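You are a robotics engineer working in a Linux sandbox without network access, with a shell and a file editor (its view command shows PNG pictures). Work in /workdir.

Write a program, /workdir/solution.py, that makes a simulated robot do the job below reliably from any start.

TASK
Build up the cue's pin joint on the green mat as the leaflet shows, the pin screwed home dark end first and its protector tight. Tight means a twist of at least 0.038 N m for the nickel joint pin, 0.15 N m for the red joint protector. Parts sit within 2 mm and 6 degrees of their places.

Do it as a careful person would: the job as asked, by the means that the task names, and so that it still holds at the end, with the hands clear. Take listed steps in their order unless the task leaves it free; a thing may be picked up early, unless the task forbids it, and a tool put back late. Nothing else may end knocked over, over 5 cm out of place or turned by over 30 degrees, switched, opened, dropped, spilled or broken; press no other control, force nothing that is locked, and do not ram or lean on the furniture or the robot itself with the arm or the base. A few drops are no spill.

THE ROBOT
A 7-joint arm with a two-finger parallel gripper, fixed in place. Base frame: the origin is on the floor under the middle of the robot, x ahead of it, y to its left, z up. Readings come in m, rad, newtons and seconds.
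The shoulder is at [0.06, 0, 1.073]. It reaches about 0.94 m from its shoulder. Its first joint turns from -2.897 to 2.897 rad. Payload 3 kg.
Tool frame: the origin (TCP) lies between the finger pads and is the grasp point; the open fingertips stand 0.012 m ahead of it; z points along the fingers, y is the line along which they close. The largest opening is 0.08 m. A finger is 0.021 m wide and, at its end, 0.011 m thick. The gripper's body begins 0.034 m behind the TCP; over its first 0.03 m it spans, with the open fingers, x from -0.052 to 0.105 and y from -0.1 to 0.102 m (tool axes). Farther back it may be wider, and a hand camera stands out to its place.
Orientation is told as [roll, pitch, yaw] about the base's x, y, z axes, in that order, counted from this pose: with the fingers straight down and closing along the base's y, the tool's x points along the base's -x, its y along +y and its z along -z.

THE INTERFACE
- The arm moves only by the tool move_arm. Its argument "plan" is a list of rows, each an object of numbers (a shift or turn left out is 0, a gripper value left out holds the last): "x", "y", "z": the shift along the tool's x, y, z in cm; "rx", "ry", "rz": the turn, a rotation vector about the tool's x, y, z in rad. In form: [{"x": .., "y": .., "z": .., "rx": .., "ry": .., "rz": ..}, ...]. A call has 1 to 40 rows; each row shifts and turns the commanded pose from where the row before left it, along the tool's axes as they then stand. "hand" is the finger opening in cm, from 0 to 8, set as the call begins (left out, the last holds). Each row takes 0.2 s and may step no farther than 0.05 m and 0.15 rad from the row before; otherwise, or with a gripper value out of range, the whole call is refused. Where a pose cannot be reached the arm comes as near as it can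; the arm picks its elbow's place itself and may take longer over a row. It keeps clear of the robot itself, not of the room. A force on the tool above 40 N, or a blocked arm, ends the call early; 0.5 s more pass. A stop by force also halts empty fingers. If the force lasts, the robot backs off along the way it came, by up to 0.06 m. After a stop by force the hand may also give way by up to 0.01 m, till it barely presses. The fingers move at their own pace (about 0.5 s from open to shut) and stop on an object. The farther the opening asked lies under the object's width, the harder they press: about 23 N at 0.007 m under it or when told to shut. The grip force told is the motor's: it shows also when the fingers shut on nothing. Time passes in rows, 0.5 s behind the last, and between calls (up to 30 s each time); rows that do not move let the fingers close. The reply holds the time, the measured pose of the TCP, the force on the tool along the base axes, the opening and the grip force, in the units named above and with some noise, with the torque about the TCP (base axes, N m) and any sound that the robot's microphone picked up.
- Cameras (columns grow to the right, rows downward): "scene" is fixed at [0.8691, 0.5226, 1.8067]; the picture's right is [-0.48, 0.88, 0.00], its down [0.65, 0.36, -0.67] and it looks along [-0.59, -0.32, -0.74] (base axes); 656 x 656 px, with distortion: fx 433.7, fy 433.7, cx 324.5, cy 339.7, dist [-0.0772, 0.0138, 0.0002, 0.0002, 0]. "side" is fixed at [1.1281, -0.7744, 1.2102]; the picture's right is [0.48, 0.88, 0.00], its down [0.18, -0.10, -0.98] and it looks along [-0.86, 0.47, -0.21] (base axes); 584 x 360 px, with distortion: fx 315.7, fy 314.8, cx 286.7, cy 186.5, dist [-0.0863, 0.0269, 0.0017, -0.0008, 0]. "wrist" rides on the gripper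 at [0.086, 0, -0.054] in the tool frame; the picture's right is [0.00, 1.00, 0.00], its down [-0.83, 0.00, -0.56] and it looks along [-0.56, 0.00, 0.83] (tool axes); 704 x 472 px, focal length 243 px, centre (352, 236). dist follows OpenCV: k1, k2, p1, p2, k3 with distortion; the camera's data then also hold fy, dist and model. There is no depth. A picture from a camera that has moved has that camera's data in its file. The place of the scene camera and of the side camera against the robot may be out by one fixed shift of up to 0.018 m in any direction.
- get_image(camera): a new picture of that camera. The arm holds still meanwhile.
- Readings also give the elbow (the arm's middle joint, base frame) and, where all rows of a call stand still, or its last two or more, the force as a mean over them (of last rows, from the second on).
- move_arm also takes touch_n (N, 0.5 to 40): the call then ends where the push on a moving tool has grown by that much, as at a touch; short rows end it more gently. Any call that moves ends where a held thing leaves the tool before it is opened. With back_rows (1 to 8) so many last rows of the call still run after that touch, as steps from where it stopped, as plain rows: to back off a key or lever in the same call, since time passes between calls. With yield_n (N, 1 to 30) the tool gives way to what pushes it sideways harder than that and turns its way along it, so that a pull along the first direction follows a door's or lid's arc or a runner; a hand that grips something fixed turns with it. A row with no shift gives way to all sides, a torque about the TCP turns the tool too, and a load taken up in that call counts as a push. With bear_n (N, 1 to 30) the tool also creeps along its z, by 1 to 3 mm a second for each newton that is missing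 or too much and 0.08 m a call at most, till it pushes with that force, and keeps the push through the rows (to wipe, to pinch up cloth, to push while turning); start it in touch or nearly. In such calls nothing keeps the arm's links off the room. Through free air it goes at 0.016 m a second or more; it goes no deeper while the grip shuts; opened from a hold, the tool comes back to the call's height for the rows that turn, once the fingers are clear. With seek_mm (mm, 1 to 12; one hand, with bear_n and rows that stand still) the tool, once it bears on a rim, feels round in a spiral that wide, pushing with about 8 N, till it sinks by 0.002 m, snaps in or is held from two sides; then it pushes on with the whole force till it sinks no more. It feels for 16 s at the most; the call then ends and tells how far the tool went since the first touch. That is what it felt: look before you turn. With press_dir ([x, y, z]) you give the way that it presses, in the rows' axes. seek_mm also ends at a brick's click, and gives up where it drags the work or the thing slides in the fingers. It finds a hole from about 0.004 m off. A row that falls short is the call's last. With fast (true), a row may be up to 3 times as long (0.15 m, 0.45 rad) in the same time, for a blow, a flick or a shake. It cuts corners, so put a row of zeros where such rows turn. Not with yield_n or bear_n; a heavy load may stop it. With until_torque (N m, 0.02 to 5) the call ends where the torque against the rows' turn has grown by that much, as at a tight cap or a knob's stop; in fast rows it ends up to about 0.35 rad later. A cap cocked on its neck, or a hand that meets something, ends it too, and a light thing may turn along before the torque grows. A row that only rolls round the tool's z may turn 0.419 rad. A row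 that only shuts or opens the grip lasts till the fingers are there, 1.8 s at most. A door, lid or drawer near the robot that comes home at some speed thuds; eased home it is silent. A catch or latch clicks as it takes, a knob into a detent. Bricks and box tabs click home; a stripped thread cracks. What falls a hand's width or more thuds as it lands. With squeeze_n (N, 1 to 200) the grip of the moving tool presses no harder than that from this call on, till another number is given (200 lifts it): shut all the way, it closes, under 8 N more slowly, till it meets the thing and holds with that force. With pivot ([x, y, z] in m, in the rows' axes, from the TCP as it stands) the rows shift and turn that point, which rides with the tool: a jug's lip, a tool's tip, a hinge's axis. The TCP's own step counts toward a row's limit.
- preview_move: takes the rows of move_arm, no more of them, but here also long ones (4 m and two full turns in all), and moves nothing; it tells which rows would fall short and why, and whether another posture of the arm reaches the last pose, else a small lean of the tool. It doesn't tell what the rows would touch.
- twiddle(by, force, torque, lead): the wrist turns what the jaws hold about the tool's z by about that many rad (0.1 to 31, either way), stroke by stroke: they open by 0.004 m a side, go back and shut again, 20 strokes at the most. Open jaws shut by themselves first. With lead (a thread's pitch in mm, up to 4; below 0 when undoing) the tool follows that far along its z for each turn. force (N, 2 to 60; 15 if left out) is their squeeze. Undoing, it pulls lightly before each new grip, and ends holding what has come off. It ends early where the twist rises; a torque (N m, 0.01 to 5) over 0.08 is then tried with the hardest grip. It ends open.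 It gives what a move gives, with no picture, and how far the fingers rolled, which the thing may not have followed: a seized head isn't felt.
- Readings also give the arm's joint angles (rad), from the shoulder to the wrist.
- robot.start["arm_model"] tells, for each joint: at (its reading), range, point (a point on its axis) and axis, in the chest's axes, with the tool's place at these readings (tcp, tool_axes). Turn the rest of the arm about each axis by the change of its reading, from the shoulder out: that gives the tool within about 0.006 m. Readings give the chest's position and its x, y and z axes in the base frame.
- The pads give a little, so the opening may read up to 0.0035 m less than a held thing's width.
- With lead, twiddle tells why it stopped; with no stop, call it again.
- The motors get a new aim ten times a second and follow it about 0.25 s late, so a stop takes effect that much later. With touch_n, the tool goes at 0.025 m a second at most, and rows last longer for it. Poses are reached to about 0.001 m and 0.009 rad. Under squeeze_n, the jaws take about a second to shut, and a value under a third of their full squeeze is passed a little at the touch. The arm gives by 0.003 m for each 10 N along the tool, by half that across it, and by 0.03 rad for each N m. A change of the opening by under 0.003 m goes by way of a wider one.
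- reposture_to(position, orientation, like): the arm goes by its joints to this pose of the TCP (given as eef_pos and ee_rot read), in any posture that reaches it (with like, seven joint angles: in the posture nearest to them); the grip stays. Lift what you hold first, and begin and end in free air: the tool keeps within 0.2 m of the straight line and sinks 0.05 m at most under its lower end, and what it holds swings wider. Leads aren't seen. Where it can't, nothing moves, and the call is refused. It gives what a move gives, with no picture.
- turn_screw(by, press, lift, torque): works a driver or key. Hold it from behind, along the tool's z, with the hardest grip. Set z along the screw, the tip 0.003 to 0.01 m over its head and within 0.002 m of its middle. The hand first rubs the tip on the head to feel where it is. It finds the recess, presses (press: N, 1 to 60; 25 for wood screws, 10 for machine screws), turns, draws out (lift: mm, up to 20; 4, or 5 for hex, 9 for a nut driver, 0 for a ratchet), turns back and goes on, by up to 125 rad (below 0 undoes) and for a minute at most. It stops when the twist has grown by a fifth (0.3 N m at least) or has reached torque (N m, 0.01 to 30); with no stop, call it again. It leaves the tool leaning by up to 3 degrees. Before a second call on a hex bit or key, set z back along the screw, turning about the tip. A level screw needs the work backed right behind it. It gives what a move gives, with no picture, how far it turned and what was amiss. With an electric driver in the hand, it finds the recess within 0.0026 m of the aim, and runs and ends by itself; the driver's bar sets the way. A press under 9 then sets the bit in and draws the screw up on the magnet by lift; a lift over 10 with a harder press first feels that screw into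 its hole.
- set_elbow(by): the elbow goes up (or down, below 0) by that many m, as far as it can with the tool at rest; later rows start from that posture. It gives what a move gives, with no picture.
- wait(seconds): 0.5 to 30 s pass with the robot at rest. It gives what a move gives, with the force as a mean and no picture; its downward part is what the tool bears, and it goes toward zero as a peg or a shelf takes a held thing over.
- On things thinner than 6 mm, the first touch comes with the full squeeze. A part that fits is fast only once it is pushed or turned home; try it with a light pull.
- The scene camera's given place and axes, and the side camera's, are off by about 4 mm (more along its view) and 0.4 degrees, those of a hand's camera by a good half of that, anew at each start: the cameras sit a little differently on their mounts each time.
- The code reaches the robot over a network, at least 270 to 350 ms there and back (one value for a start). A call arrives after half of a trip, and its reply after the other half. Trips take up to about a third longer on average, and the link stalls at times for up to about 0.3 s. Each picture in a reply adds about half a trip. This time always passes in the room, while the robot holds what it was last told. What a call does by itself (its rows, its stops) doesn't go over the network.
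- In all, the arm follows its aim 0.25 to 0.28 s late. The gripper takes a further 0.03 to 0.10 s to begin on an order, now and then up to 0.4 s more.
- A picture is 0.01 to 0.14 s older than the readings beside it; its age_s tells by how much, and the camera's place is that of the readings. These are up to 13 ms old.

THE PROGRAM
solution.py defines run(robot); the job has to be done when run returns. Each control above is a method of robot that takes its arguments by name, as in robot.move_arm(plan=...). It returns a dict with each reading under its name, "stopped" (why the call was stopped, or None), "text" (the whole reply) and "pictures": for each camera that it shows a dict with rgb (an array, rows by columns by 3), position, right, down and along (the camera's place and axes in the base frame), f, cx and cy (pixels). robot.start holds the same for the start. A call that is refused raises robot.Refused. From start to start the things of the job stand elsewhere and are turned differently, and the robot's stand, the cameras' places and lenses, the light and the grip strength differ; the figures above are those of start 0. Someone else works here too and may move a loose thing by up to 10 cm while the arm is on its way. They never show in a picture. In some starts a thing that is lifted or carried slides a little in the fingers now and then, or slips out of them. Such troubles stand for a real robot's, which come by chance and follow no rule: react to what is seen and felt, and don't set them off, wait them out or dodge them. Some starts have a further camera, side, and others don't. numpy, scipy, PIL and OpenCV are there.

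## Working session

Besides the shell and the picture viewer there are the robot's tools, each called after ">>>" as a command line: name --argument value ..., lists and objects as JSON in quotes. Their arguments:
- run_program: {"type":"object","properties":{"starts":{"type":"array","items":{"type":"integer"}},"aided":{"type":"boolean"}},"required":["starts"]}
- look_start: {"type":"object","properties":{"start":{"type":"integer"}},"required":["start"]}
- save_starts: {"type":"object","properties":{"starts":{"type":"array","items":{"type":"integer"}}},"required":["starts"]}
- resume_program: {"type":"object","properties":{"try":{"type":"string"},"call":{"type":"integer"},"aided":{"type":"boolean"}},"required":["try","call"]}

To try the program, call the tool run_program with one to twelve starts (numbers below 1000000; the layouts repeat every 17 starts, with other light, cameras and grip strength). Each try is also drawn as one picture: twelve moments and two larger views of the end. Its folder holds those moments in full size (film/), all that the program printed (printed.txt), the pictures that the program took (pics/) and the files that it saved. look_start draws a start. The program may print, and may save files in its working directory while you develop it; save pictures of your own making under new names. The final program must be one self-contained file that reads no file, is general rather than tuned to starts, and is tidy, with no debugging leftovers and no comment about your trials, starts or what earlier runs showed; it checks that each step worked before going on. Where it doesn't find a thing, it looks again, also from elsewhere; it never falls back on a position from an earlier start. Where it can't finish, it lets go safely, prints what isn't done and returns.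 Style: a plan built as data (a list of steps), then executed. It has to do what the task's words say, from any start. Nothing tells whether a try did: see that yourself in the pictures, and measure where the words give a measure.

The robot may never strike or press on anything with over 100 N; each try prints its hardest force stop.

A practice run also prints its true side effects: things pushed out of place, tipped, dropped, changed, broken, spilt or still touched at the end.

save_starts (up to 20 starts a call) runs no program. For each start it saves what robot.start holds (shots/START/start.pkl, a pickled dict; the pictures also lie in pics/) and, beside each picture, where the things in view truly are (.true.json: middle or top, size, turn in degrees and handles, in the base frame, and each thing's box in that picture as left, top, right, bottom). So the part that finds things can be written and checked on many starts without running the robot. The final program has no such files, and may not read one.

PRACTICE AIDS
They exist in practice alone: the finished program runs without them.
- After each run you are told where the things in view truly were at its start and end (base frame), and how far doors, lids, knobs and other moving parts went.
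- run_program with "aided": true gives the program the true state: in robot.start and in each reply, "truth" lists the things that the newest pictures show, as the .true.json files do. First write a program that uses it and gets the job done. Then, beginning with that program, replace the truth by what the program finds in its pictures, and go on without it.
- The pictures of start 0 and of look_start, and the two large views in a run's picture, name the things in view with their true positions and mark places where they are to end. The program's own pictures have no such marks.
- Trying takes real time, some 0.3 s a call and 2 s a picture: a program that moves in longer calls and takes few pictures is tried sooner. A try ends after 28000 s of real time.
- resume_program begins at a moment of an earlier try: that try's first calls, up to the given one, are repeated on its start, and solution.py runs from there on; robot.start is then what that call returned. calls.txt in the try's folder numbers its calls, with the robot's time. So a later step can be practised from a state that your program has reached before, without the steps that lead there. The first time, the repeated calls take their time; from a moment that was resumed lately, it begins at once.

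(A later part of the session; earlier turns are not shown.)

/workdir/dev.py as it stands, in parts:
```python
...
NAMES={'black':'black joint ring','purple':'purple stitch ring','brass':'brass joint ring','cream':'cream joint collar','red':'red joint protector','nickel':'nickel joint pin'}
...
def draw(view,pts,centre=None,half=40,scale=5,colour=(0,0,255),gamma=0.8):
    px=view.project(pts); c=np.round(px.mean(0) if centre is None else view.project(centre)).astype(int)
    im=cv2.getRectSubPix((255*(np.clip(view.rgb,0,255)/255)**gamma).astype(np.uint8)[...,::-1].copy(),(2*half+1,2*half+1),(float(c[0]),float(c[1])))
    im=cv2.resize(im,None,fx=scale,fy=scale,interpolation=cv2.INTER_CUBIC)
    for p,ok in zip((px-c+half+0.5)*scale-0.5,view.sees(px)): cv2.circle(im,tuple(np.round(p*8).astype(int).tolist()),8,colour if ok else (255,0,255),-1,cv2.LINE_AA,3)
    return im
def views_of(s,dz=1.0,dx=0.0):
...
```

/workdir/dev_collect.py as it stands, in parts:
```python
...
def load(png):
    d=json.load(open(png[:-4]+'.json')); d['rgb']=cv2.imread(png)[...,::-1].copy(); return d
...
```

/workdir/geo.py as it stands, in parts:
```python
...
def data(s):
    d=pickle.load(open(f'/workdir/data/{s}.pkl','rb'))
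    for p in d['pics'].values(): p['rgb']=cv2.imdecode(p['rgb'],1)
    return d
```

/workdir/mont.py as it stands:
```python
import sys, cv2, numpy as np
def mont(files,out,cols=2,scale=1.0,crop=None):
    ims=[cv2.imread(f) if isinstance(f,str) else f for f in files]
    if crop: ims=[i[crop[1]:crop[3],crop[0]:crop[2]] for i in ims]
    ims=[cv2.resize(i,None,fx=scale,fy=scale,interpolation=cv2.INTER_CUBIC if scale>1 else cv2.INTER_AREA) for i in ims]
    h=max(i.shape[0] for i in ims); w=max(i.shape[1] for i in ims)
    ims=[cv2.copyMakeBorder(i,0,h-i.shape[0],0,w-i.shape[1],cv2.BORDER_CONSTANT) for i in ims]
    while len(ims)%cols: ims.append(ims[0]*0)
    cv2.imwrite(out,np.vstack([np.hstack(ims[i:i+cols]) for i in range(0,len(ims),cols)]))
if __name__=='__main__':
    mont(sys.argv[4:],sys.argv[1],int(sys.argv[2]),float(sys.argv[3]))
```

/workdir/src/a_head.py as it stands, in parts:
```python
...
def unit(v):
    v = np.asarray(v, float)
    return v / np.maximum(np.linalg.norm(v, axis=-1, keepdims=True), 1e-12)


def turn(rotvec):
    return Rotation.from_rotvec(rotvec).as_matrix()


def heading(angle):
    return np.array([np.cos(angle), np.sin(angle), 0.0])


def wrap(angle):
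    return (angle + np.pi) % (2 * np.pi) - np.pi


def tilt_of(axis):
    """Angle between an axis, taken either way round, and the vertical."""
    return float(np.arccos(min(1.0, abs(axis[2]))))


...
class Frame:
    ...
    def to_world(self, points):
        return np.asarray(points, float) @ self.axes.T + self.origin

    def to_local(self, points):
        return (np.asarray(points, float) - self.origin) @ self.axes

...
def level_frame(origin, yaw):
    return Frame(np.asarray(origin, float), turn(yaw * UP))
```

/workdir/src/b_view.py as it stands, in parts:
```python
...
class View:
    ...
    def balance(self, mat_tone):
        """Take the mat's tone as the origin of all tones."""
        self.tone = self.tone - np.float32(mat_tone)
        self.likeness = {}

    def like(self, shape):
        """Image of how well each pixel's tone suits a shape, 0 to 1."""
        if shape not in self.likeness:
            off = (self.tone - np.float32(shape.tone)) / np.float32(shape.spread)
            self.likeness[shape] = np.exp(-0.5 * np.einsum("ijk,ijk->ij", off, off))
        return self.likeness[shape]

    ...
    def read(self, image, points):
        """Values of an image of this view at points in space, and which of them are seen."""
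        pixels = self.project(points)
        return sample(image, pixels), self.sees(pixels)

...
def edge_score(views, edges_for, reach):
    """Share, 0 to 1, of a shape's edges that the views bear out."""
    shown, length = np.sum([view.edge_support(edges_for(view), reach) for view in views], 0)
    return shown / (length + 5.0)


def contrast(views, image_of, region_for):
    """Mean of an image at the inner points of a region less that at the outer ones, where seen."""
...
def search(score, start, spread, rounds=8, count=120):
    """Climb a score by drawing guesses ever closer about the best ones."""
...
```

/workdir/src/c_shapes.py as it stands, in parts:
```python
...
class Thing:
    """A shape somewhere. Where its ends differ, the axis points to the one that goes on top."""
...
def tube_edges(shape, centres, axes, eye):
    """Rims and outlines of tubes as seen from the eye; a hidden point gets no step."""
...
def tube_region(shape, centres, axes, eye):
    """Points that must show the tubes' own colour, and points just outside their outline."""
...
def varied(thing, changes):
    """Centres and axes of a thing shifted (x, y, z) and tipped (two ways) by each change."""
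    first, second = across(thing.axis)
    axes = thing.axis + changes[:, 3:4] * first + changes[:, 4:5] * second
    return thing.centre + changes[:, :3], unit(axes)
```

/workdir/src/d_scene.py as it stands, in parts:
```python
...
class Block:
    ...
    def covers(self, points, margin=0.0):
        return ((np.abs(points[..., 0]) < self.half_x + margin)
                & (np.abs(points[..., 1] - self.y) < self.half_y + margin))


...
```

```bash
cd /workdir; cat > /tmp/p.py <<'EOF'
exec(open('/workdir/dev.py').read())
P=pickle.load(open('poses.pkl','rb'))
for s in range(17):
    d=data(s); T=d['truth']
    if s==0:
        Y=d['Y']-np.pi/2; c=np.array(T['blue chalk box']['centre']); c[2]=0.74; S=level_frame(c+turn(Y*UP)@[0.25,0.125,0],Y)
        for n,t in T.items(): print(n,(S.to_local(t['centre'])*1000).round(),(np.array(t.get('size',[0]))*1000).round())
    print(s,' '.join('%s z%.0f t%s;'%(k,T[n]['centre'][2]*1000-740,T[n].get('tilt')) for k,n in NAMES.items() if k!='nickel' and (T[n].get('tilt') or T[n]['centre'][2]-0.74>{'red':.025,'cream':.01}.get(k,.005))))
EOF
python /tmp/p.py
```

```text
black joint ring [-113. -205.    2.] [23. 23.  4.]
purple stitch ring [105. -91.   3.] [23. 23.  6.]
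brass joint ring [-171.  -65.    2.] [23. 23.  4.]
cream joint collar [ -31. -107.   13.] [23. 23. 16.]
nickel joint pin [  81. -150.   48.] [ 9.  9. 76.]
red joint protector [ 101. -214.   11.] [22. 22. 48.]
joint parts board [   0. -150.   15.] [324.  64.  30.]
blue chalk box [-250. -125.   11.] [52. 27. 23.]
green tip tin [-250.  -30.    8.] [48. 48. 17.]
white mailer right inner wall [-352. -103.    1.] [0]
white mailer right wall top [-385. -103.    1.] [0]
screw-in bumper [320. -20. 135.] [26. 26. 52.]
cream butt cap [320. -20. 132.] [31. 31. 25.]
red trim ring [320. -20. 118.] [31. 31.  4.]
black stitch ring [320. -20. 113.] [31. 31.  6.]
cracked sleeve [320. -20.  78.] [31. 31. 64.]
pin joint leaflet [-43. 254. 133.] [420. 193. 265.]
sleeve [ 425. -145.   32.] [31. 31. 64.]
white mailer right outer wall [-418. -103.    1.] [0]
white mailer right front ear [-428. -186.    1.] [0]
white mailer right back ear [-428.  -20.    1.] [0]
white mailer right lid wing [-434.   66.    1.] [0]
white mailer front wall [-535. -187.    1.] [0]
scrap tray [460.  10.  14.] [100. 120.  28.]
handle leaflet [415. 264. 133.] [420. 193. 265.]
0 cream z13 t31; red z11 t90;
1 brass z7 t28; cream z18 t0;
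2 
3 black z7 t27; cream z10 t11; red z34 t0;
4 purple z9 t40; brass z12 t0; cream z11 t90;
5 
6 
7 black z7 t28;
8 
9 
10 
11 
12 cream z18 t0;
13 brass z12 t0;
14 brass z9 t45;
15 purple z8 t32; cream z12 t31;
16 
```

```bash
cd /workdir
cat > src/e_parts.py <<'EOF'
# --------------------------------------------------------------------------
# Finding the parts
# --------------------------------------------------------------------------

def colour_score(views, shape, centres, axes):
    return contrast(views, lambda view: view.like(shape),
                    lambda view: tube_region(shape, centres, axes, view.camera.origin))


def outline_score(views, shape, centres, axes, reach=0.8):
    return edge_score(views, lambda view: tube_edges(shape, centres, axes, view.camera.origin), reach)


def match_score(views, shape, centres, axes, reach=0.8):
    """How well tubes suit the views, in outline and in colour."""
    return outline_score(views, shape, centres, axes, reach) + 0.4 * colour_score(views, shape, centres, axes)


def refit(views, thing, spread):
    """The thing at its best match nearby; spread is that of x, y, z and the two ways of tipping."""
    change, spread = np.zeros(5), np.maximum(spread, 1e-9)
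    for reach, share in ((2.0, 1.0), (0.8, 0.35)):
        change, score = search(lambda changes: match_score(views, thing.shape, *varied(thing, changes), reach),
                               change, spread * share, rounds=7, count=96)
    centres, axes = varied(thing, change[None])
    return Thing(thing.shape, centres[0], axes[0], score)


def resting_height(shape, axes):
    """Height of a shape's centre over the plane that it touches."""
    upright = np.abs(axes[..., 2])
    return shape.length / 2 * upright + shape.radius * np.sqrt(np.maximum(1 - upright ** 2, 0))


def settle(views, thing, bench_height):
    """Fit a thing freely, and again as standing or lying on the bench or board if it nearly does."""
    thing = refit(views, thing, [2 * MM, 2 * MM, 2 * MM, 0.15, 0.15])
    lying = tilt_of(thing.axis) > 1.3
    if not lying and tilt_of(thing.axis) > 0.3:
        return thing
    axis = unit(thing.axis * [1, 1, 0]) if lying else UP
    heights = bench_height + resting_height(thing.shape, axis) + np.array([0.0, BOARD.height])
    height = heights[np.argmin(np.abs(heights - thing.centre[2]))]
    level = Thing(thing.shape, np.append(thing.centre[:2], height), axis)
    level = refit(views, level, [1 * MM, 1 * MM, 0, 0.05 * lying, 0])
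    return level if level.score > thing.score - 0.025 else thing


def likely_places(views, station, shape, count):
    """Places about the mat where the shape's colour gathers in all the views."""
    step = 3 * MM
    x, y = np.meshgrid(np.arange(-0.30, 0.30, step), np.arange(-0.36, 0.12, step))
    distance = step * np.hypot(*np.mgrid[-7:8, -7:8])
    inside, outside = distance < shape.radius + 1 * MM, distance > shape.radius + 4 * MM
    kernel = inside / inside.sum() - outside / outside.sum()
    response = np.zeros_like(x)
    for height in np.array([3, 8, 13, 19]) * MM:
        points = station.to_world(np.stack([x, y, np.full_like(x, height)], -1))
        values, seen = np.array([view.read(view.like(shape), points) for view in views]).swapaxes(0, 1)
        agreed = (np.sum(np.sqrt(values) * seen, 0) / (seen.sum(0) + 0.5)) ** 2
        response = np.maximum(response, cv2.filter2D(agreed, -1, kernel))
    places = []
    for _ in range(count):
        peak = np.unravel_index(np.argmax(response), response.shape)
        places.append(station.to_world([x[peak], y[peak], 0.0]))
        response[np.hypot(x - x[peak], y - y[peak]) < 0.02] = -1
    return places


def likely_poses(views, shape, place):
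    """The best standing, leaning and lying pose of a shape near a place on the bench."""
    shifts = np.array([(x, y, z) for x in range(-6, 7, 3) for y in range(-6, 7, 3) for z in (0, 10)]) * MM
    poses = []
    for tilts, count in (([0.0], 1), ([0.5, 0.8], 8), ([np.pi / 2], 15)):
        axes = np.array([np.cos(tilt) * UP + np.sin(tilt) * heading(2 * np.pi * k / count)
                         for tilt in tilts for k in range(count)])
        centres = place + resting_height(shape, axes)[:, None, None] * UP + shifts
        centres, axes = centres.reshape(-1, 3), np.repeat(axes, len(shifts), 0)
        scores = match_score(views, shape, centres, axes, reach=2.0)
        best = np.argmax(scores)
        poses.append(Thing(shape, centres[best], axes[best], scores[best]))
    return poses


def find_part(views, station, shape, taken):
    """The best match for a shape that does not overlap the things in taken."""
    def free(thing):
        return all(np.linalg.norm(thing.centre - other.centre) > 9 * MM for other in taken)

    poses = [pose for place in likely_places(views, station, shape, 5) for pose in likely_poses(views, shape, place)]
    poses = sorted(filter(free, poses), key=lambda pose: -pose.score)[:3]
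    fits = [settle(views, pose, station.origin[2]) for pose in poses]
    return sorted(filter(free, fits), key=lambda fit: -fit.score)
EOF
cat > /tmp/f.py <<'EOF'
exec(open('/workdir/dev.py').read())
ST=pickle.load(open('stations.pkl','rb'))
SH=dict(red=PROTECTOR,cream=COLLAR,purple=PURPLE,brass=BRASS,black=BLACK)
out={}
for s in map(int,sys.argv[1:]):
    d,V=views_of(s); T=d['truth']; o,yw,bo,by,tone=ST[s]; st=level_frame(o,yw); t0=time.time()
    for v in V.values(): v.balance(tone)
    vs=[V[k] for k in ['s1','s3','s2','s0','s4']]; taken=[]; line=''
    for k,sh in SH.items():
        fits=find_part(vs,st,sh,taken); f=fits[0]; taken.append(f); t=T[NAMES[k]]; out[s,k]=(f.centre,f.axis,f.score)
        e=(f.centre-t['centre'])*1000
        other=[g.score for g in fits if np.linalg.norm(g.centre-t['centre'])>0.015]
        line+=' | %s %.1f %+.1f t%.0f/%.0f s%.2f%s'%(k[:3],np.hypot(*e[:2]),e[2],np.degrees(tilt_of(f.axis)),t.get('tilt') or 0,f.score,' (%.2f)'%max(other) if other else '')
    print(s,line,'%.0fs'%(time.time()-t0),flush=True)
pickle.dump(out,open('/tmp/found%s.pkl'%sys.argv[1],'wb'))
EOF
export OMP_NUM_THREADS=1 OPENBLAS_NUM_THREADS=1; python /tmp/f.py 0 1 2 3 4 5 6 7 8 > /tmp/o1 2>&1 & python /tmp/f.py 9 10 11 12 13 14 15 16 > /tmp/o2 2>&1; wait; cat /tmp/o1 /tmp/o2
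```

```text
0  | red 0.9 -0.5 t90/90 s0.79 | cre 0.9 -1.1 t30/31 s0.78 | pur 0.7 -0.4 t0/0 s0.83 | bra 0.8 -0.4 t0/0 s0.84 | bla 0.5 -0.4 t0/0 s0.78 16s
1  | red 1.8 -1.5 t0/0 s0.79 | cre 324.0 -5.3 t44/0 s0.61 (0.61) | pur 0.2 +1.0 t1/0 s0.77 | bra 0.9 +2.1 t28/28 s0.65 (0.54) | bla 158.7 +17.2 t45/0 s0.61 (0.61) 12s
2  | red 0.7 -1.5 t0/0 s0.85 (0.48) | cre 0.7 -0.5 t0/0 s0.84 | pur 0.3 -0.5 t0/0 s0.78 | bra 0.5 -0.5 t0/0 s0.81 | bla 287.9 +16.7 t52/0 s0.61 (0.61) 13s
3  | red 2.6 -1.3 t0/0 s0.70 | cre 0.2 +2.3 t13/11 s0.74 | pur 1.3 -0.3 t0/0 s0.70 | bra 0.8 -0.3 t0/0 s0.73 | bla 0.3 -1.2 t24/27 s0.67 15s
4  | red 0.9 -1.5 t0/0 s0.81 (0.59) | cre 0.9 -0.1 t90/90 s0.67 | pur 1.0 +0.7 t46/40 s0.57 (0.47) | bra 56.3 +0.8 t73/0 s0.45 (0.45) | bla 0.4 -0.5 t0/0 s0.66 (0.52) 12s
5  | red 1.0 +0.7 t4/0 s0.87 | cre 0.5 -0.4 t0/0 s0.73 | pur 0.4 -0.4 t0/0 s0.77 | bra 0.5 -0.4 t0/0 s0.81 (0.58) | bla 501.9 +16.7 t48/0 s0.62 (0.62) 11s
6  | red 0.7 +1.1 t3/0 s0.89 (0.66) | cre 0.4 -0.3 t0/0 s0.77 | pur 0.3 -0.3 t0/0 s0.83 | bra 233.8 +13.1 t81/0 s0.57 (0.57) | bla 312.7 +16.1 t43/0 s0.63 (0.63) 11s
7  | red 0.9 +1.0 t4/0 s0.87 | cre 0.3 +0.0 t0/0 s0.81 | pur 0.3 +0.0 t0/0 s0.74 (0.54) | bra 0.8 +0.0 t0/0 s0.71 | bla 258.8 +11.3 t73/28 s0.62 (0.62) 11s
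8  | red 1.7 -1.6 t0/0 s0.92 | cre 0.5 -0.6 t0/0 s0.84 | pur 0.5 -0.6 t0/0 s0.86 | bra 0.4 -0.6 t0/0 s0.72 | bla 0.7 -0.6 t0/0 s0.72 12s
9  | red 1.5 -0.6 t0/0 s0.76 (0.38) | cre 2.1 +2.2 t0/0 s0.79 | pur 0.6 +1.8 t0/0 s0.81 | bra 0.2 +2.3 t2/0 s0.87 | bla 495.2 +19.5 t74/0 s0.64 (0.64) 16s
10  | red 0.4 -1.6 t0/0 s0.76 (0.35) | cre 0.2 -0.6 t0/0 s0.75 | pur 0.9 -0.6 t0/0 s0.78 | bra 0.6 -0.6 t0/0 s0.77 | bla 300.5 +17.5 t74/0 s0.57 (0.57) 15s
11  | red 1.0 +1.0 t3/0 s0.91 | cre 1.3 +0.0 t0/0 s0.76 | pur 0.8 +0.0 t0/0 s0.76 | bra 0.6 +0.0 t0/0 s0.85 (0.56) | bla 0.6 +0.0 t0/0 s0.71 (0.62) 13s
12  | red 1.1 -1.5 t0/0 s0.92 (0.58) | cre 293.0 -9.9 t41/0 s0.55 (0.55) | pur 1.2 -0.5 t0/0 s0.75 | bra 0.5 -0.5 t0/0 s0.85 (0.64) | bla 0.8 -0.5 t0/0 s0.79 (0.65) 14s
13  | red 1.6 -0.9 t0/0 s0.86 (0.41) | cre 1.1 +0.1 t0/0 s0.78 | pur 1.2 +0.1 t0/0 s0.76 | bra 153.6 +3.6 t73/0 s0.59 (0.59) | bla 1.0 +0.1 t0/0 s0.76 (0.63) 15s
14  | red 1.0 -1.2 t0/0 s0.89 | cre 1.4 -0.2 t0/0 s0.65 | pur 0.2 -0.2 t0/0 s0.77 | bra 160.2 +17.4 t48/45 s0.65 (0.65) | bla 0.7 -0.2 t0/0 s0.78 (0.67) 12s
15  | red 0.8 -1.0 t0/0 s0.92 | cre 0.3 +1.6 t28/31 s0.76 | pur 0.4 +1.1 t35/32 s0.74 | bra 0.1 +1.8 t11/0 s0.60 (0.58) | bla 0.5 -0.0 t0/0 s0.76 10s
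16  | red 1.1 -1.3 t0/0 s0.90 | cre 217.8 +2.3 t42/0 s0.63 (0.63) | pur 0.7 -0.3 t0/0 s0.76 | bra 0.7 -0.3 t0/0 s0.81 (0.49) | bla 186.1 +16.3 t73/0 s0.62 (0.62) 11s
```

```bash
cd /workdir; cat > /tmp/h.py <<'EOF'
exec(open('/workdir/dev.py').read())
ST=pickle.load(open('stations.pkl','rb'))
SH=dict(red=PROTECTOR,cream=COLLAR,purple=PURPLE,brass=BRASS,black=BLACK)
ims=[]
for s,k in [(2,'black'),(10,'black'),(1,'cream'),(16,'cream'),(13,'brass'),(6,'brass')]:
    d,V=views_of(s); T=d['truth']; o,yw,bo,by,tone=ST[s]; st=level_frame(o,yw)
    for v in V.values(): v.balance(tone)
    vs=[V[k] for k in ['s1','s3','s2','s0','s4']]; sh=SH[k]
    x, y = np.meshgrid(np.arange(-0.30, 0.30, .0015), np.arange(0.12,-0.30, -.0015))
    pts=st.to_world(np.stack([x,y,np.full_like(x,T[NAMES[k]]['centre'][2]-0.74)],-1))
    rgb=vs[0].read(vs[0].rgb,pts)[0][...,::-1].astype(np.uint8).copy()
    values, seen = np.array([view.read(view.like(sh), pts) for view in vs]).swapaxes(0, 1)
    ag=(np.sum(np.sqrt(values) * seen, 0) / (seen.sum(0) + 0.5)) ** 2
    im=np.dstack([(ag*255).astype(np.uint8)]*3).copy()
    f=lambda p:(int((st.to_local(p)[0]+.3)/.0015),int((.12-st.to_local(p)[1])/.0015))
    for p in likely_places(vs,st,sh,5): cv2.circle(im,f(p),12,(0,0,255),1)
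    cv2.circle(im,f(T[NAMES[k]]['centre']),15,(0,255,0),1)
    ims+=[rgb,im]
mont(ims,'/workdir/v/m.png',4,1)
EOF
python /tmp/h.py
```

```text
(no output)
```

View /workdir/v/m.png

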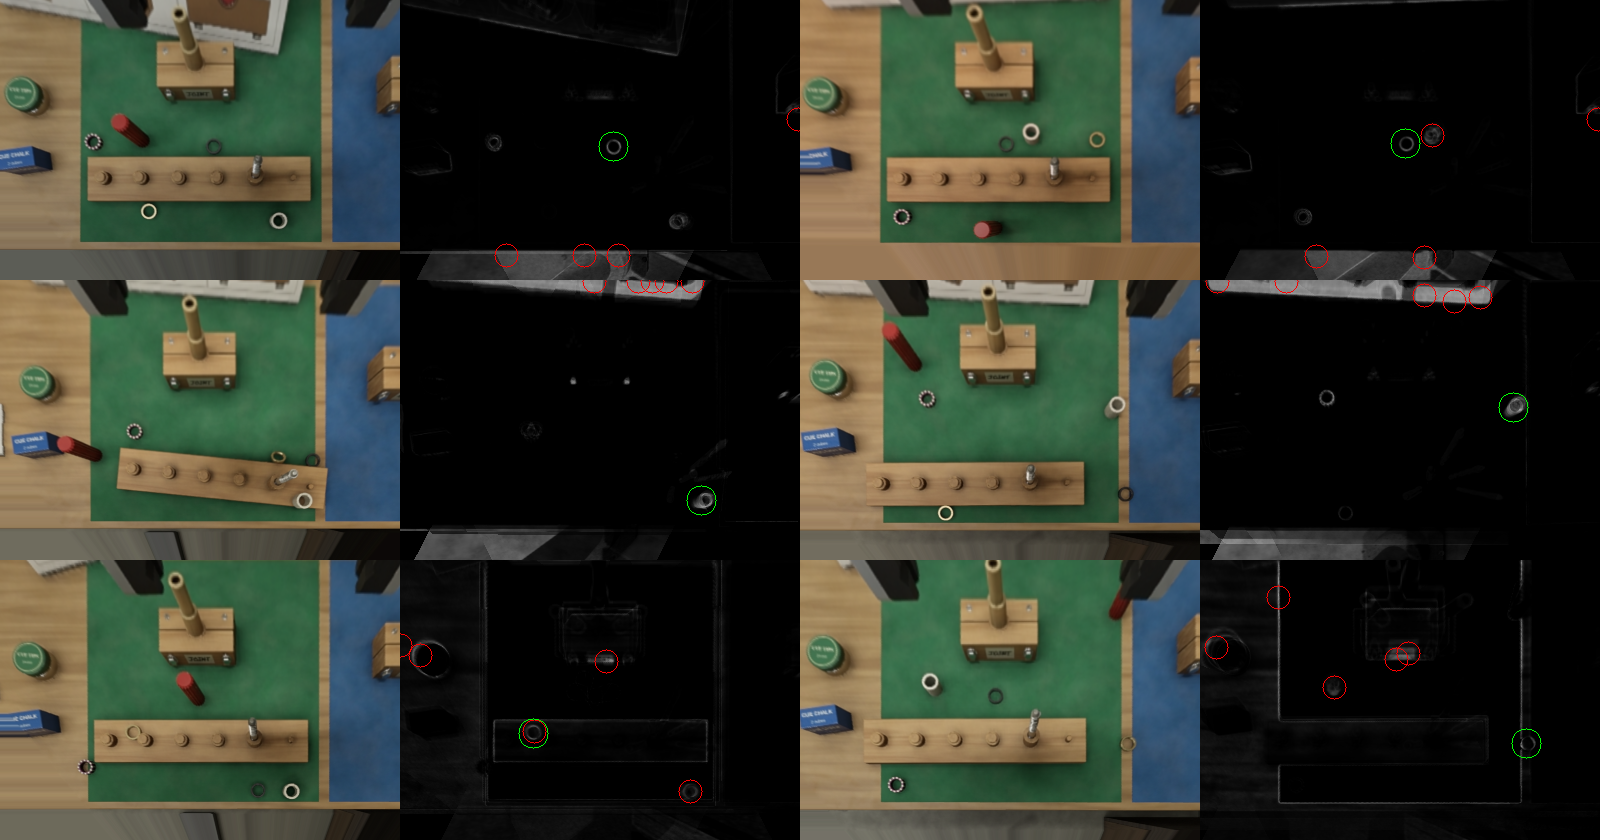

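```bash
cd /workdir; cat > /tmp/p.py <<'EOF'
exec(open('/workdir/dev.py').read())
ST=pickle.load(open('stations.pkl','rb')); ims=[]
for s in range(17):
    d,V=views_of(s); T=d['truth']; S=d['stub']; t=T['pin joint leaflet']
    print(s,(S.to_local(t['centre'])*1000).round(),(np.array(t['size'])*1000).round(),'yaw %.0f'%np.degrees(wrap(np.radians(t['yaw'])-S.yaw)),t.get('tilt'),'stub r %.3f'%np.hypot(S.origin[0]-.06,S.origin[1]), 'parts v',[int(S.to_local(T[n]['centre'])[1]*1000) for n in NAMES.values()])
    if s==2: ims=[V[k].rgb[...,::-1].astype(np.uint8) for k in ('s0','s4','over0','s2')]
mont(ims,'/workdir/v/m.png',2,1)
EOF
python /tmp/p.py
```

```text
0 [-43. 254. 133.] [420. 193. 265.] yaw 7 0 stub r 0.645 parts v [-204, -90, -64, -106, -213, -149]
1 [-50. 215. 133.] [420. 193. 265.] yaw -5 0 stub r 0.687 parts v [-145, -99, -141, -209, -136, -183]
2 [-73. 169. 133.] [420. 193. 265.] yaw -11 0 stub r 0.732 parts v [-99, -93, -197, -211, -90, -150]
3 [-63. 241. 133.] [420. 193. 265.] yaw -18 0 stub r 0.710 parts v [-140, -224, -163, -148, -80, -103]
4 [-70. 208. 133.] [420. 193. 265.] yaw 4 0 stub r 0.617 parts v [-218, -75, -85, -39, -209, -94]
5 [-77. 299. 133.] [420. 193. 265.] yaw -3 0 stub r 0.732 parts v [-120, -98, -205, -69, 56, -146]
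6 [-52. 244. 133.] [420. 193. 265.] yaw 12 0 stub r 0.690 parts v [-83, -216, -154, -71, 41, -152]
7 [-82. 263. 133.] [420. 193. 265.] yaw -8 0 stub r 0.665 parts v [-105, -243, -240, -207, 60, -146]
8 [-63. 249. 133.] [420. 193. 265.] yaw 5 0 stub r 0.757 parts v [-227, -216, -203, -210, 22, -137]
9 [-64. 179. 133.] [420. 193. 265.] yaw 18 0 stub r 0.787 parts v [-243, -88, -87, -85, -246, -168]
10 [-48. 211. 133.] [420. 193. 265.] yaw 2 0 stub r 0.687 parts v [-94, -203, -88, -83, -220, -149]
11 [-48. 175. 133.] [420. 193. 265.] yaw -5 0 stub r 0.774 parts v [-231, -74, -204, -70, -29, -150]
12 [-69. 236. 133.] [420. 193. 265.] yaw -18 0 stub r 0.732 parts v [-222, -224, -81, -173, -29, -145]
13 [-73. 255. 133.] [420. 193. 265.] yaw 16 0 stub r 0.645 parts v [-224, -189, -137, -225, -81, -149]
14 [-55. 251. 133.] [420. 193. 265.] yaw 5 0 stub r 0.666 parts v [-216, -234, -186, -236, -72, -150]
15 [-52. 272. 133.] [420. 193. 265.] yaw 5 0 stub r 0.757 parts v [-219, -104, -126, -98, 24, -148]
16 [-72. 193. 133.] [420. 193. 265.] yaw -3 0 stub r 0.724 parts v [-198, -54, -227, -70, 0, -184]
```

View /workdir/v/m.png

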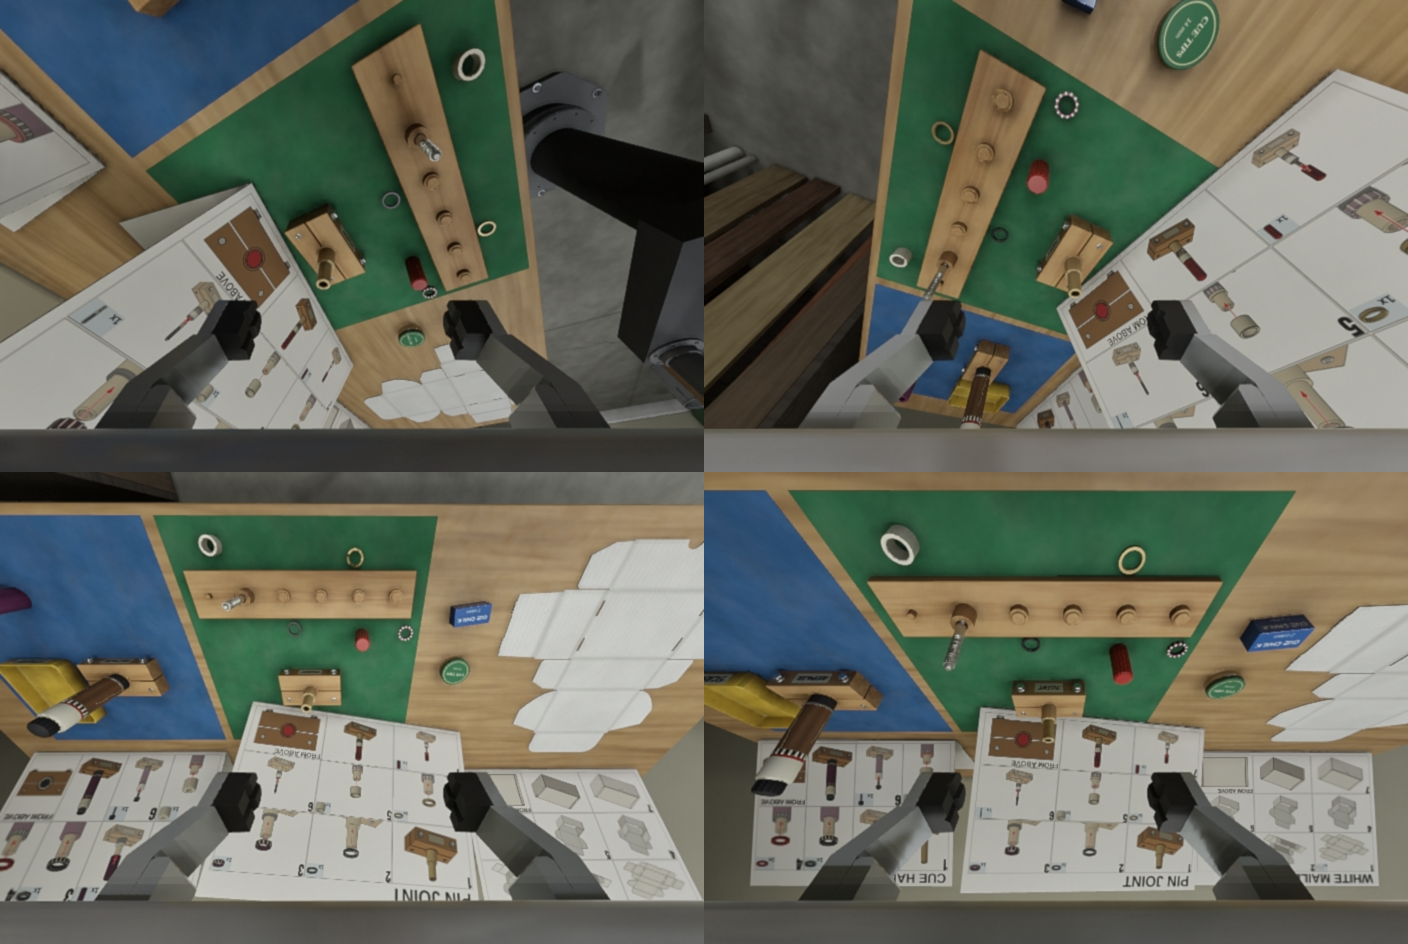

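```bash
cd /workdir
cat > src/e_parts.py <<'EOF'
# --------------------------------------------------------------------------
# Finding the parts
# --------------------------------------------------------------------------

def match_score(views, shape, centres, axes, reach=0.8):
    """How well tubes suit the views, in outline and in colour."""
    outline = edge_score(views, lambda view: tube_edges(shape, centres, axes, view.camera.origin), reach)
    colour = contrast(views, lambda view: view.like(shape),
                      lambda view: tube_region(shape, centres, axes, view.camera.origin))
    return outline + 0.3 * np.sqrt(np.maximum(colour, 0))


def refit(views, thing, spread):
    """The thing at its best match nearby; spread is that of x, y, z and the two ways of tipping."""
    change, spread = np.zeros(5), np.maximum(spread, 1e-9)
    for reach, share in ((2.0, 1.0), (0.8, 0.35)):
        change, score = search(lambda changes: match_score(views, thing.shape, *varied(thing, changes), reach),
                               change, spread * share, rounds=7, count=96)
    centres, axes = varied(thing, change[None])
    return Thing(thing.shape, centres[0], axes[0], score)


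def resting_height(shape, axes):
    """Height of a shape's centre over the plane that it touches."""
    upright = np.abs(axes[..., 2])
    return shape.length / 2 * upright + shape.radius * np.sqrt(np.maximum(1 - upright ** 2, 0))


class Bench:
    """What is known of the work place: the station, the parts board and the loose parts."""

    def __init__(self, station, board):
        self.station, self.board, self.parts = station, board, {}

    def floor(self, points):
        """Height of the surface under points."""
        on_board = BOARD.covers(self.board.to_local(points))
        on_clamp = CLAMP.covers(self.station.to_local(points))
        return self.station.origin[2] + BOARD.height * on_board + CLAMP.height * on_clamp

    def grounded(self, shape, centres, axes):
        """Centres raised or lowered until the tubes touch the surface under their lowest point."""
        downhill = unit(axes * axes[..., 2:] - UP) * (np.abs(axes[..., 2:]) < 0.999)
        return centres * [1, 1, 0] + UP * (self.floor(centres + shape.radius * downhill * np.abs(axes[..., 2:]))
                                           + resting_height(shape, axes))[..., None]

    def settle(self, views, thing):
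        """Fit a thing freely, and again as standing or lying level if it nearly does."""
        thing = refit(views, thing, [2 * MM, 2 * MM, 1.5 * MM, 0.15, 0.15])
        lying = tilt_of(thing.axis) > 1.3
        if lying or tilt_of(thing.axis) < 0.3:
            axis = unit(thing.axis * [1, 1, 0]) if lying else UP
            level = Thing(thing.shape, self.grounded(thing.shape, thing.centre, axis), axis)
            level = refit(views, level, [1 * MM, 1 * MM, 0, 0.05 * lying, 0])
            if level.score > thing.score - 0.025:
                return level
        gap = abs(thing.centre - self.grounded(thing.shape, thing.centre, thing.axis))[2]
        return replace(thing, score=thing.score - 0.025 - 20 * max(0.0, gap - 3 * MM))

    def likely_places(self, views, shape, count):
        """Places about the mat where the shape's colour gathers in all the views."""
        step = 2.5 * MM
        x, y = np.meshgrid(np.arange(-0.31, 0.31, step), np.arange(-0.275, 0.13, step))
        distance = step * np.hypot(*np.mgrid[-8:9, -8:9])
        inside = (distance < shape.radius + 1 * MM) & (distance > shape.bore - 3 * MM)
        outside = distance > shape.radius + 5 * MM
        response = np.zeros_like(x)
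        for height in np.array([4, 9, 14, 20]) * MM:
            points = self.station.to_world(np.stack([x, y, np.full_like(x, height)], -1))
            values, seen = np.array([view.read(view.like(shape), points) for view in views]).swapaxes(0, 1)
            agreed = (np.sum(np.sqrt(values) * seen, 0) / (seen.sum(0) + 0.5)) ** 2
            within, around = (cv2.filter2D(agreed, -1, mask / mask.sum()) for mask in (inside, outside))
            response = np.maximum(response, (within - around) / (around + 0.03))
        places = []
        for _ in range(count):
            peak = np.unravel_index(np.argmax(response), response.shape)
            places.append(self.station.to_world([x[peak], y[peak], 0.0]))
            response[np.hypot(x - x[peak], y - y[peak]) < 0.018] = -1
        return places

    def likely_poses(self, views, shape, place):
        """The best standing, leaning and lying pose of a shape near a place."""
        poses = []
        for tilts, count, step, handicap in (([0.0], 1, 1.5, 0.0), ([0.5, 0.8], 8, 3, 0.02), ([np.pi / 2], 15, 3, 0.02)):
            shifts = np.mgrid[-6:6.1:step, -6:6.1:step, 0:1].reshape(3, -1).T * MM
            axes = [np.cos(tilt) * UP + np.sin(tilt) * heading(self.board.yaw + 2 * np.pi * k / count)
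                    for tilt in tilts for k in range(count)]
            centres, axes = np.tile(place + shifts, (len(axes), 1)), np.repeat(axes, len(shifts), 0)
            centres = self.grounded(shape, centres, axes)
            scores = match_score(views, shape, centres, axes, reach=1.5) - handicap
            best = np.argmax(scores)
            poses.append(Thing(shape, centres[best], axes[best], scores[best]))
        return poses

    def find(self, views, shape):
        """The best match for a shape that is none of the other known parts."""
        def free(thing):
            return all(np.linalg.norm(thing.centre - other.centre) > 9 * MM
                       for other in self.parts.values() if other.shape is not shape)

        poses = [pose for place in self.likely_places(views, shape, 6) for pose in self.likely_poses(views, shape, place)]
        poses = sorted(filter(free, poses), key=lambda pose: -pose.score)[:3]
        fits = [self.settle(views, pose) for pose in poses]
        return sorted(filter(free, fits), key=lambda fit: -fit.score)
EOF
cat > /tmp/f.py <<'EOF'
exec(open('/workdir/dev.py').read())
ST=pickle.load(open('stations.pkl','rb'))
SH=dict(red=PROTECTOR,cream=COLLAR,purple=PURPLE,brass=BRASS,black=BLACK)
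out={}
for s in map(int,sys.argv[1:]):
    d,V=views_of(s); T=d['truth']; o,yw,bo,by,tone=ST[s]; st=level_frame(o,yw); t0=time.time()
    for v in V.values(): v.balance(tone)
    vs=[V[k] for k in ['s1','s3','s2','s0','s4']]; line=''; B=Bench(st,level_frame(bo,by))
    for k,sh in SH.items():
        fits=B.find(vs,sh); f=fits[0]; B.parts[sh]=f; t=T[NAMES[k]]; out[s,k]=(f.centre,f.axis,f.score)
        e=(f.centre-t['centre'])*1000
        rank=np.argmin([np.hypot(*(p-t['centre'])[:2]) for p in B.likely_places(vs,sh,12)])
        other=[g.score for g in fits if np.linalg.norm(g.centre-t['centre'])>0.015]
        line+=' | %s%d %.1f %+.1f t%.0f/%.0f s%.2f%s'%(k[:3],rank,np.hypot(*e[:2]),e[2],np.degrees(tilt_of(f.axis)),t.get('tilt') or 0,f.score,' (%.2f)'%max(other) if other else '')
    print(s,line,'%.0fs'%(time.time()-t0),flush=True)
pickle.dump(out,open('/tmp/found%s.pkl'%sys.argv[1],'wb'))
EOF
cat > /tmp/all.sh <<'EOF'
export OMP_NUM_THREADS=1 OPENBLAS_NUM_THREADS=1; cd /workdir; python $1 0 1 2 3 4 5 6 7 8 > /tmp/o1 2>&1 & python $1 9 10 11 12 13 14 15 16 > /tmp/o2 2>&1; wait; cat /tmp/o1 /tmp/o2
EOF
bash /tmp/all.sh /tmp/f.py
```

```text
0  | red0 1.6 -0.5 t90/90 s0.80 | cre0 0.8 -1.1 t30/31 s0.76 | pur0 0.7 -0.4 t0/0 s0.84 | bra0 0.8 -0.4 t0/0 s0.83 (0.55) | bla0 0.5 -0.4 t0/0 s0.79 (0.61) 10s
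1  | red0 1.7 -1.5 t0/0 s0.78 | cre0 0.1 -0.5 t0/0 s0.66 (0.53) | pur0 0.2 +1.1 t1/0 s0.77 | bra1 0.8 +2.2 t28/28 s0.66 (0.51) | bla3 1.6 -0.5 t0/0 s0.61 (0.54) 11s
2  | red0 0.5 -1.5 t0/0 s0.84 (0.34) | cre0 0.7 -0.5 t0/0 s0.83 | pur0 0.3 -0.5 t0/0 s0.80 | bra0 0.5 -0.5 t0/0 s0.82 | bla0 0.3 -0.5 t0/0 s0.68 (0.62) 11s
3  | red0 2.6 -1.3 t0/0 s0.71 | cre0 0.3 +1.7 t14/11 s0.72 | pur0 1.4 -0.3 t0/0 s0.73 | bra0 0.6 -0.3 t0/0 s0.74 (0.53) | bla0 0.2 -1.2 t24/27 s0.65 (0.54) 11s
4  | red0 1.0 -1.5 t0/0 s0.78 (0.50) | cre0 0.8 -0.1 t90/90 s0.68 | pur0 1.1 +0.8 t46/40 s0.58 (0.48) | bra1 59.5 -1.2 t90/0 s0.46 (0.46) | bla0 0.3 -0.5 t0/0 s0.67 (0.55) 10s
5  | red0 0.6 -1.4 t0/0 s0.83 | cre0 0.6 -0.4 t0/0 s0.76 | pur0 0.4 -0.4 t0/0 s0.79 | bra0 0.4 -0.4 t0/0 s0.82 | bla4 510.7 +11.0 t71/0 s0.64 (0.64) 11s
6  | red0 0.6 +0.9 t2/0 s0.84 (0.67) | cre0 0.4 -0.3 t0/0 s0.79 | pur0 0.3 -0.3 t0/0 s0.84 | bra9 395.7 +6.7 t44/0 s0.63 (0.63) | bla2 0.3 -0.3 t0/0 s0.66 (0.60) 11s
7  | red0 0.8 +0.8 t4/0 s0.82 | cre0 0.3 +0.0 t0/0 s0.82 | pur0 0.4 +0.0 t0/0 s0.75 | bra0 0.8 +0.0 t0/0 s0.75 | bla2 266.7 +7.0 t73/28 s0.61 (0.61) 11s
8  | red0 1.6 -1.6 t0/0 s0.89 | cre0 0.5 -0.6 t0/0 s0.85 | pur0 0.5 -0.6 t0/0 s0.86 | bra0 0.4 -0.6 t0/0 s0.74 | bla1 0.7 -0.6 t0/0 s0.74 (0.57) 11s
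9  | red0 1.5 -0.6 t0/0 s0.75 (0.45) | cre0 2.1 +1.9 t1/0 s0.78 (0.57) | pur0 0.6 +2.0 t1/0 s0.80 | bra0 0.1 +2.4 t3/0 s0.82 | bla3 506.3 +10.0 t43/0 s0.62 (0.62) 10s
10  | red0 0.4 -1.6 t0/0 s0.76 | cre0 0.2 -0.6 t0/0 s0.76 | pur0 0.9 -0.6 t0/0 s0.79 | bra0 0.6 -0.6 t0/0 s0.75 | bla2 0.3 -0.6 t0/0 s0.61 (0.59) 11s
11  | red0 1.4 -1.0 t0/0 s0.85 | cre0 1.3 +0.0 t0/0 s0.78 | pur0 0.9 +0.0 t0/0 s0.78 | bra0 0.7 +0.0 t0/0 s0.85 | bla0 0.5 +0.0 t0/0 s0.72 11s
12  | red0 1.1 -1.5 t0/0 s0.89 (0.59) | cre0 0.7 -0.5 t0/0 s0.75 | pur0 1.2 -0.5 t0/0 s0.78 | bra0 0.4 -0.5 t0/0 s0.85 | bla0 0.8 -0.5 t0/0 s0.79 (0.67) 12s
13  | red0 1.6 -0.9 t0/0 s0.85 (0.50) | cre0 1.1 +0.1 t0/0 s0.79 | pur0 1.2 +0.1 t0/0 s0.78 | bra3 153.6 +3.5 t73/0 s0.58 (0.58) | bla0 1.0 +0.1 t0/0 s0.75 (0.63) 11s
14  | red0 1.0 -1.2 t0/0 s0.88 (0.58) | cre0 1.4 -0.2 t0/0 s0.71 (0.61) | pur0 0.2 -0.2 t0/0 s0.80 | bra4 0.5 +0.5 t43/45 s0.68 (0.63) | bla0 0.9 -0.2 t0/0 s0.80 (0.66) 11s
15  | red0 0.8 -1.0 t0/0 s0.88 | cre0 0.2 +1.5 t28/31 s0.74 | pur0 0.4 +1.0 t35/32 s0.74 | bra3 0.2 -0.0 t0/0 s0.63 (0.53) | bla0 0.5 -0.0 t0/0 s0.76 (0.60) 9s
16  | red0 1.0 -1.3 t0/0 s0.87 | cre0 0.5 -0.3 t0/0 s0.77 (0.63) | pur0 0.7 -0.3 t0/0 s0.79 | bra0 0.7 -0.3 t0/0 s0.82 | bla3 0.2 -0.3 t0/0 s0.71 11s
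```

```bash
cd /workdir; cat > /tmp/h.py <<'EOF'
exec(open('/workdir/dev.py').read())
ST=pickle.load(open('stations.pkl','rb')); P=pickle.load(open('poses.pkl','rb'))
SH=dict(red=PROTECTOR,cream=COLLAR,purple=PURPLE,brass=BRASS,black=BLACK)
F={**pickle.load(open('/tmp/found0.pkl','rb')),**pickle.load(open('/tmp/found9.pkl','rb'))}
ims=[]
for s,k in [(5,'black'),(7,'black'),(4,'brass'),(13,'brass'),(6,'brass')]:
    d,V=views_of(s); T=d['truth']; o,yw,bo,by,tone=ST[s]; st=level_frame(o,yw)
    for v in V.values(): v.balance(tone)
    vs=[V[k] for k in ['s1','s3','s2','s0','s4']]; sh=SH[k]
    tr=refit(vs,Thing(sh,np.array(P[s,k][0]),np.array(P[s,k][1])),[.001,.001,.001,.03,.03])
    for c,a in [F[s,k][:2],(tr.centre,tr.axis)]:
        c=c[None];a=a[None]
        print(s,k,st.to_local(c[0])*1000,'outline %.2f'%edge_score(vs, lambda view: tube_edges(sh, c, a, view.camera.origin), .8)[0],'colour %.2f'%contrast(vs, lambda view: view.like(sh),lambda view: tube_region(sh, c, a, view.camera.origin))[0],
           np.median(np.concatenate([v.read(v.tone,tube_region(sh,c,a,v.camera.origin)[0][0])[0] for v in vs]),0))
        for v in vs[:1]+vs[2:]:
            p,st_=tube_edges(sh,c,a,v.camera.origin); ims.append(draw(v,p[0][np.abs(st_[0]).sum(-1)>0][::2],half=20,scale=4.5))
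mont(ims,'/workdir/v/m.png',8,1)
EOF
python /tmp/h.py
```

```text
5 black [316.36 -48.98  13.37] outline 0.45 colour 0.50 [-0.16  0.56 -0.25]
5 black [-188.16 -121.27    3.73] outline 0.46 colour 0.14 [-0.07  0.68 -0.13]
7 black [313.89 -50.53  14.02] outline 0.42 colour 0.53 [-0.17  0.56 -0.25]
7 black [  53.17 -106.21    8.35] outline 0.46 colour 0.22 [-0.64  0.36 -0.12]
4 brass [ -8.4  -28.71  11.3 ] outline 0.31 colour 0.25 [-0.14  0.61 -0.05]
4 brass [  5.95 -85.04  12.14] outline 0.27 colour 0.12 [0.44 0.7  0.01]
13 brass [  9.35 -31.36  15.38] outline 0.43 colour 0.40 [-0.16  0.59 -0.06]
13 brass [ -99.41 -138.55   13.14] outline 0.43 colour 0.29 [ 0.6   0.64 -0.06]
6 brass [-84.87 129.61   8.98] outline 0.47 colour 0.39 [ 0.19  0.56 -0.05]
6 brass [ 190.93 -155.38    1.28] outline 0.44 colour 0.23 [-0.09  0.6  -0.01]
```

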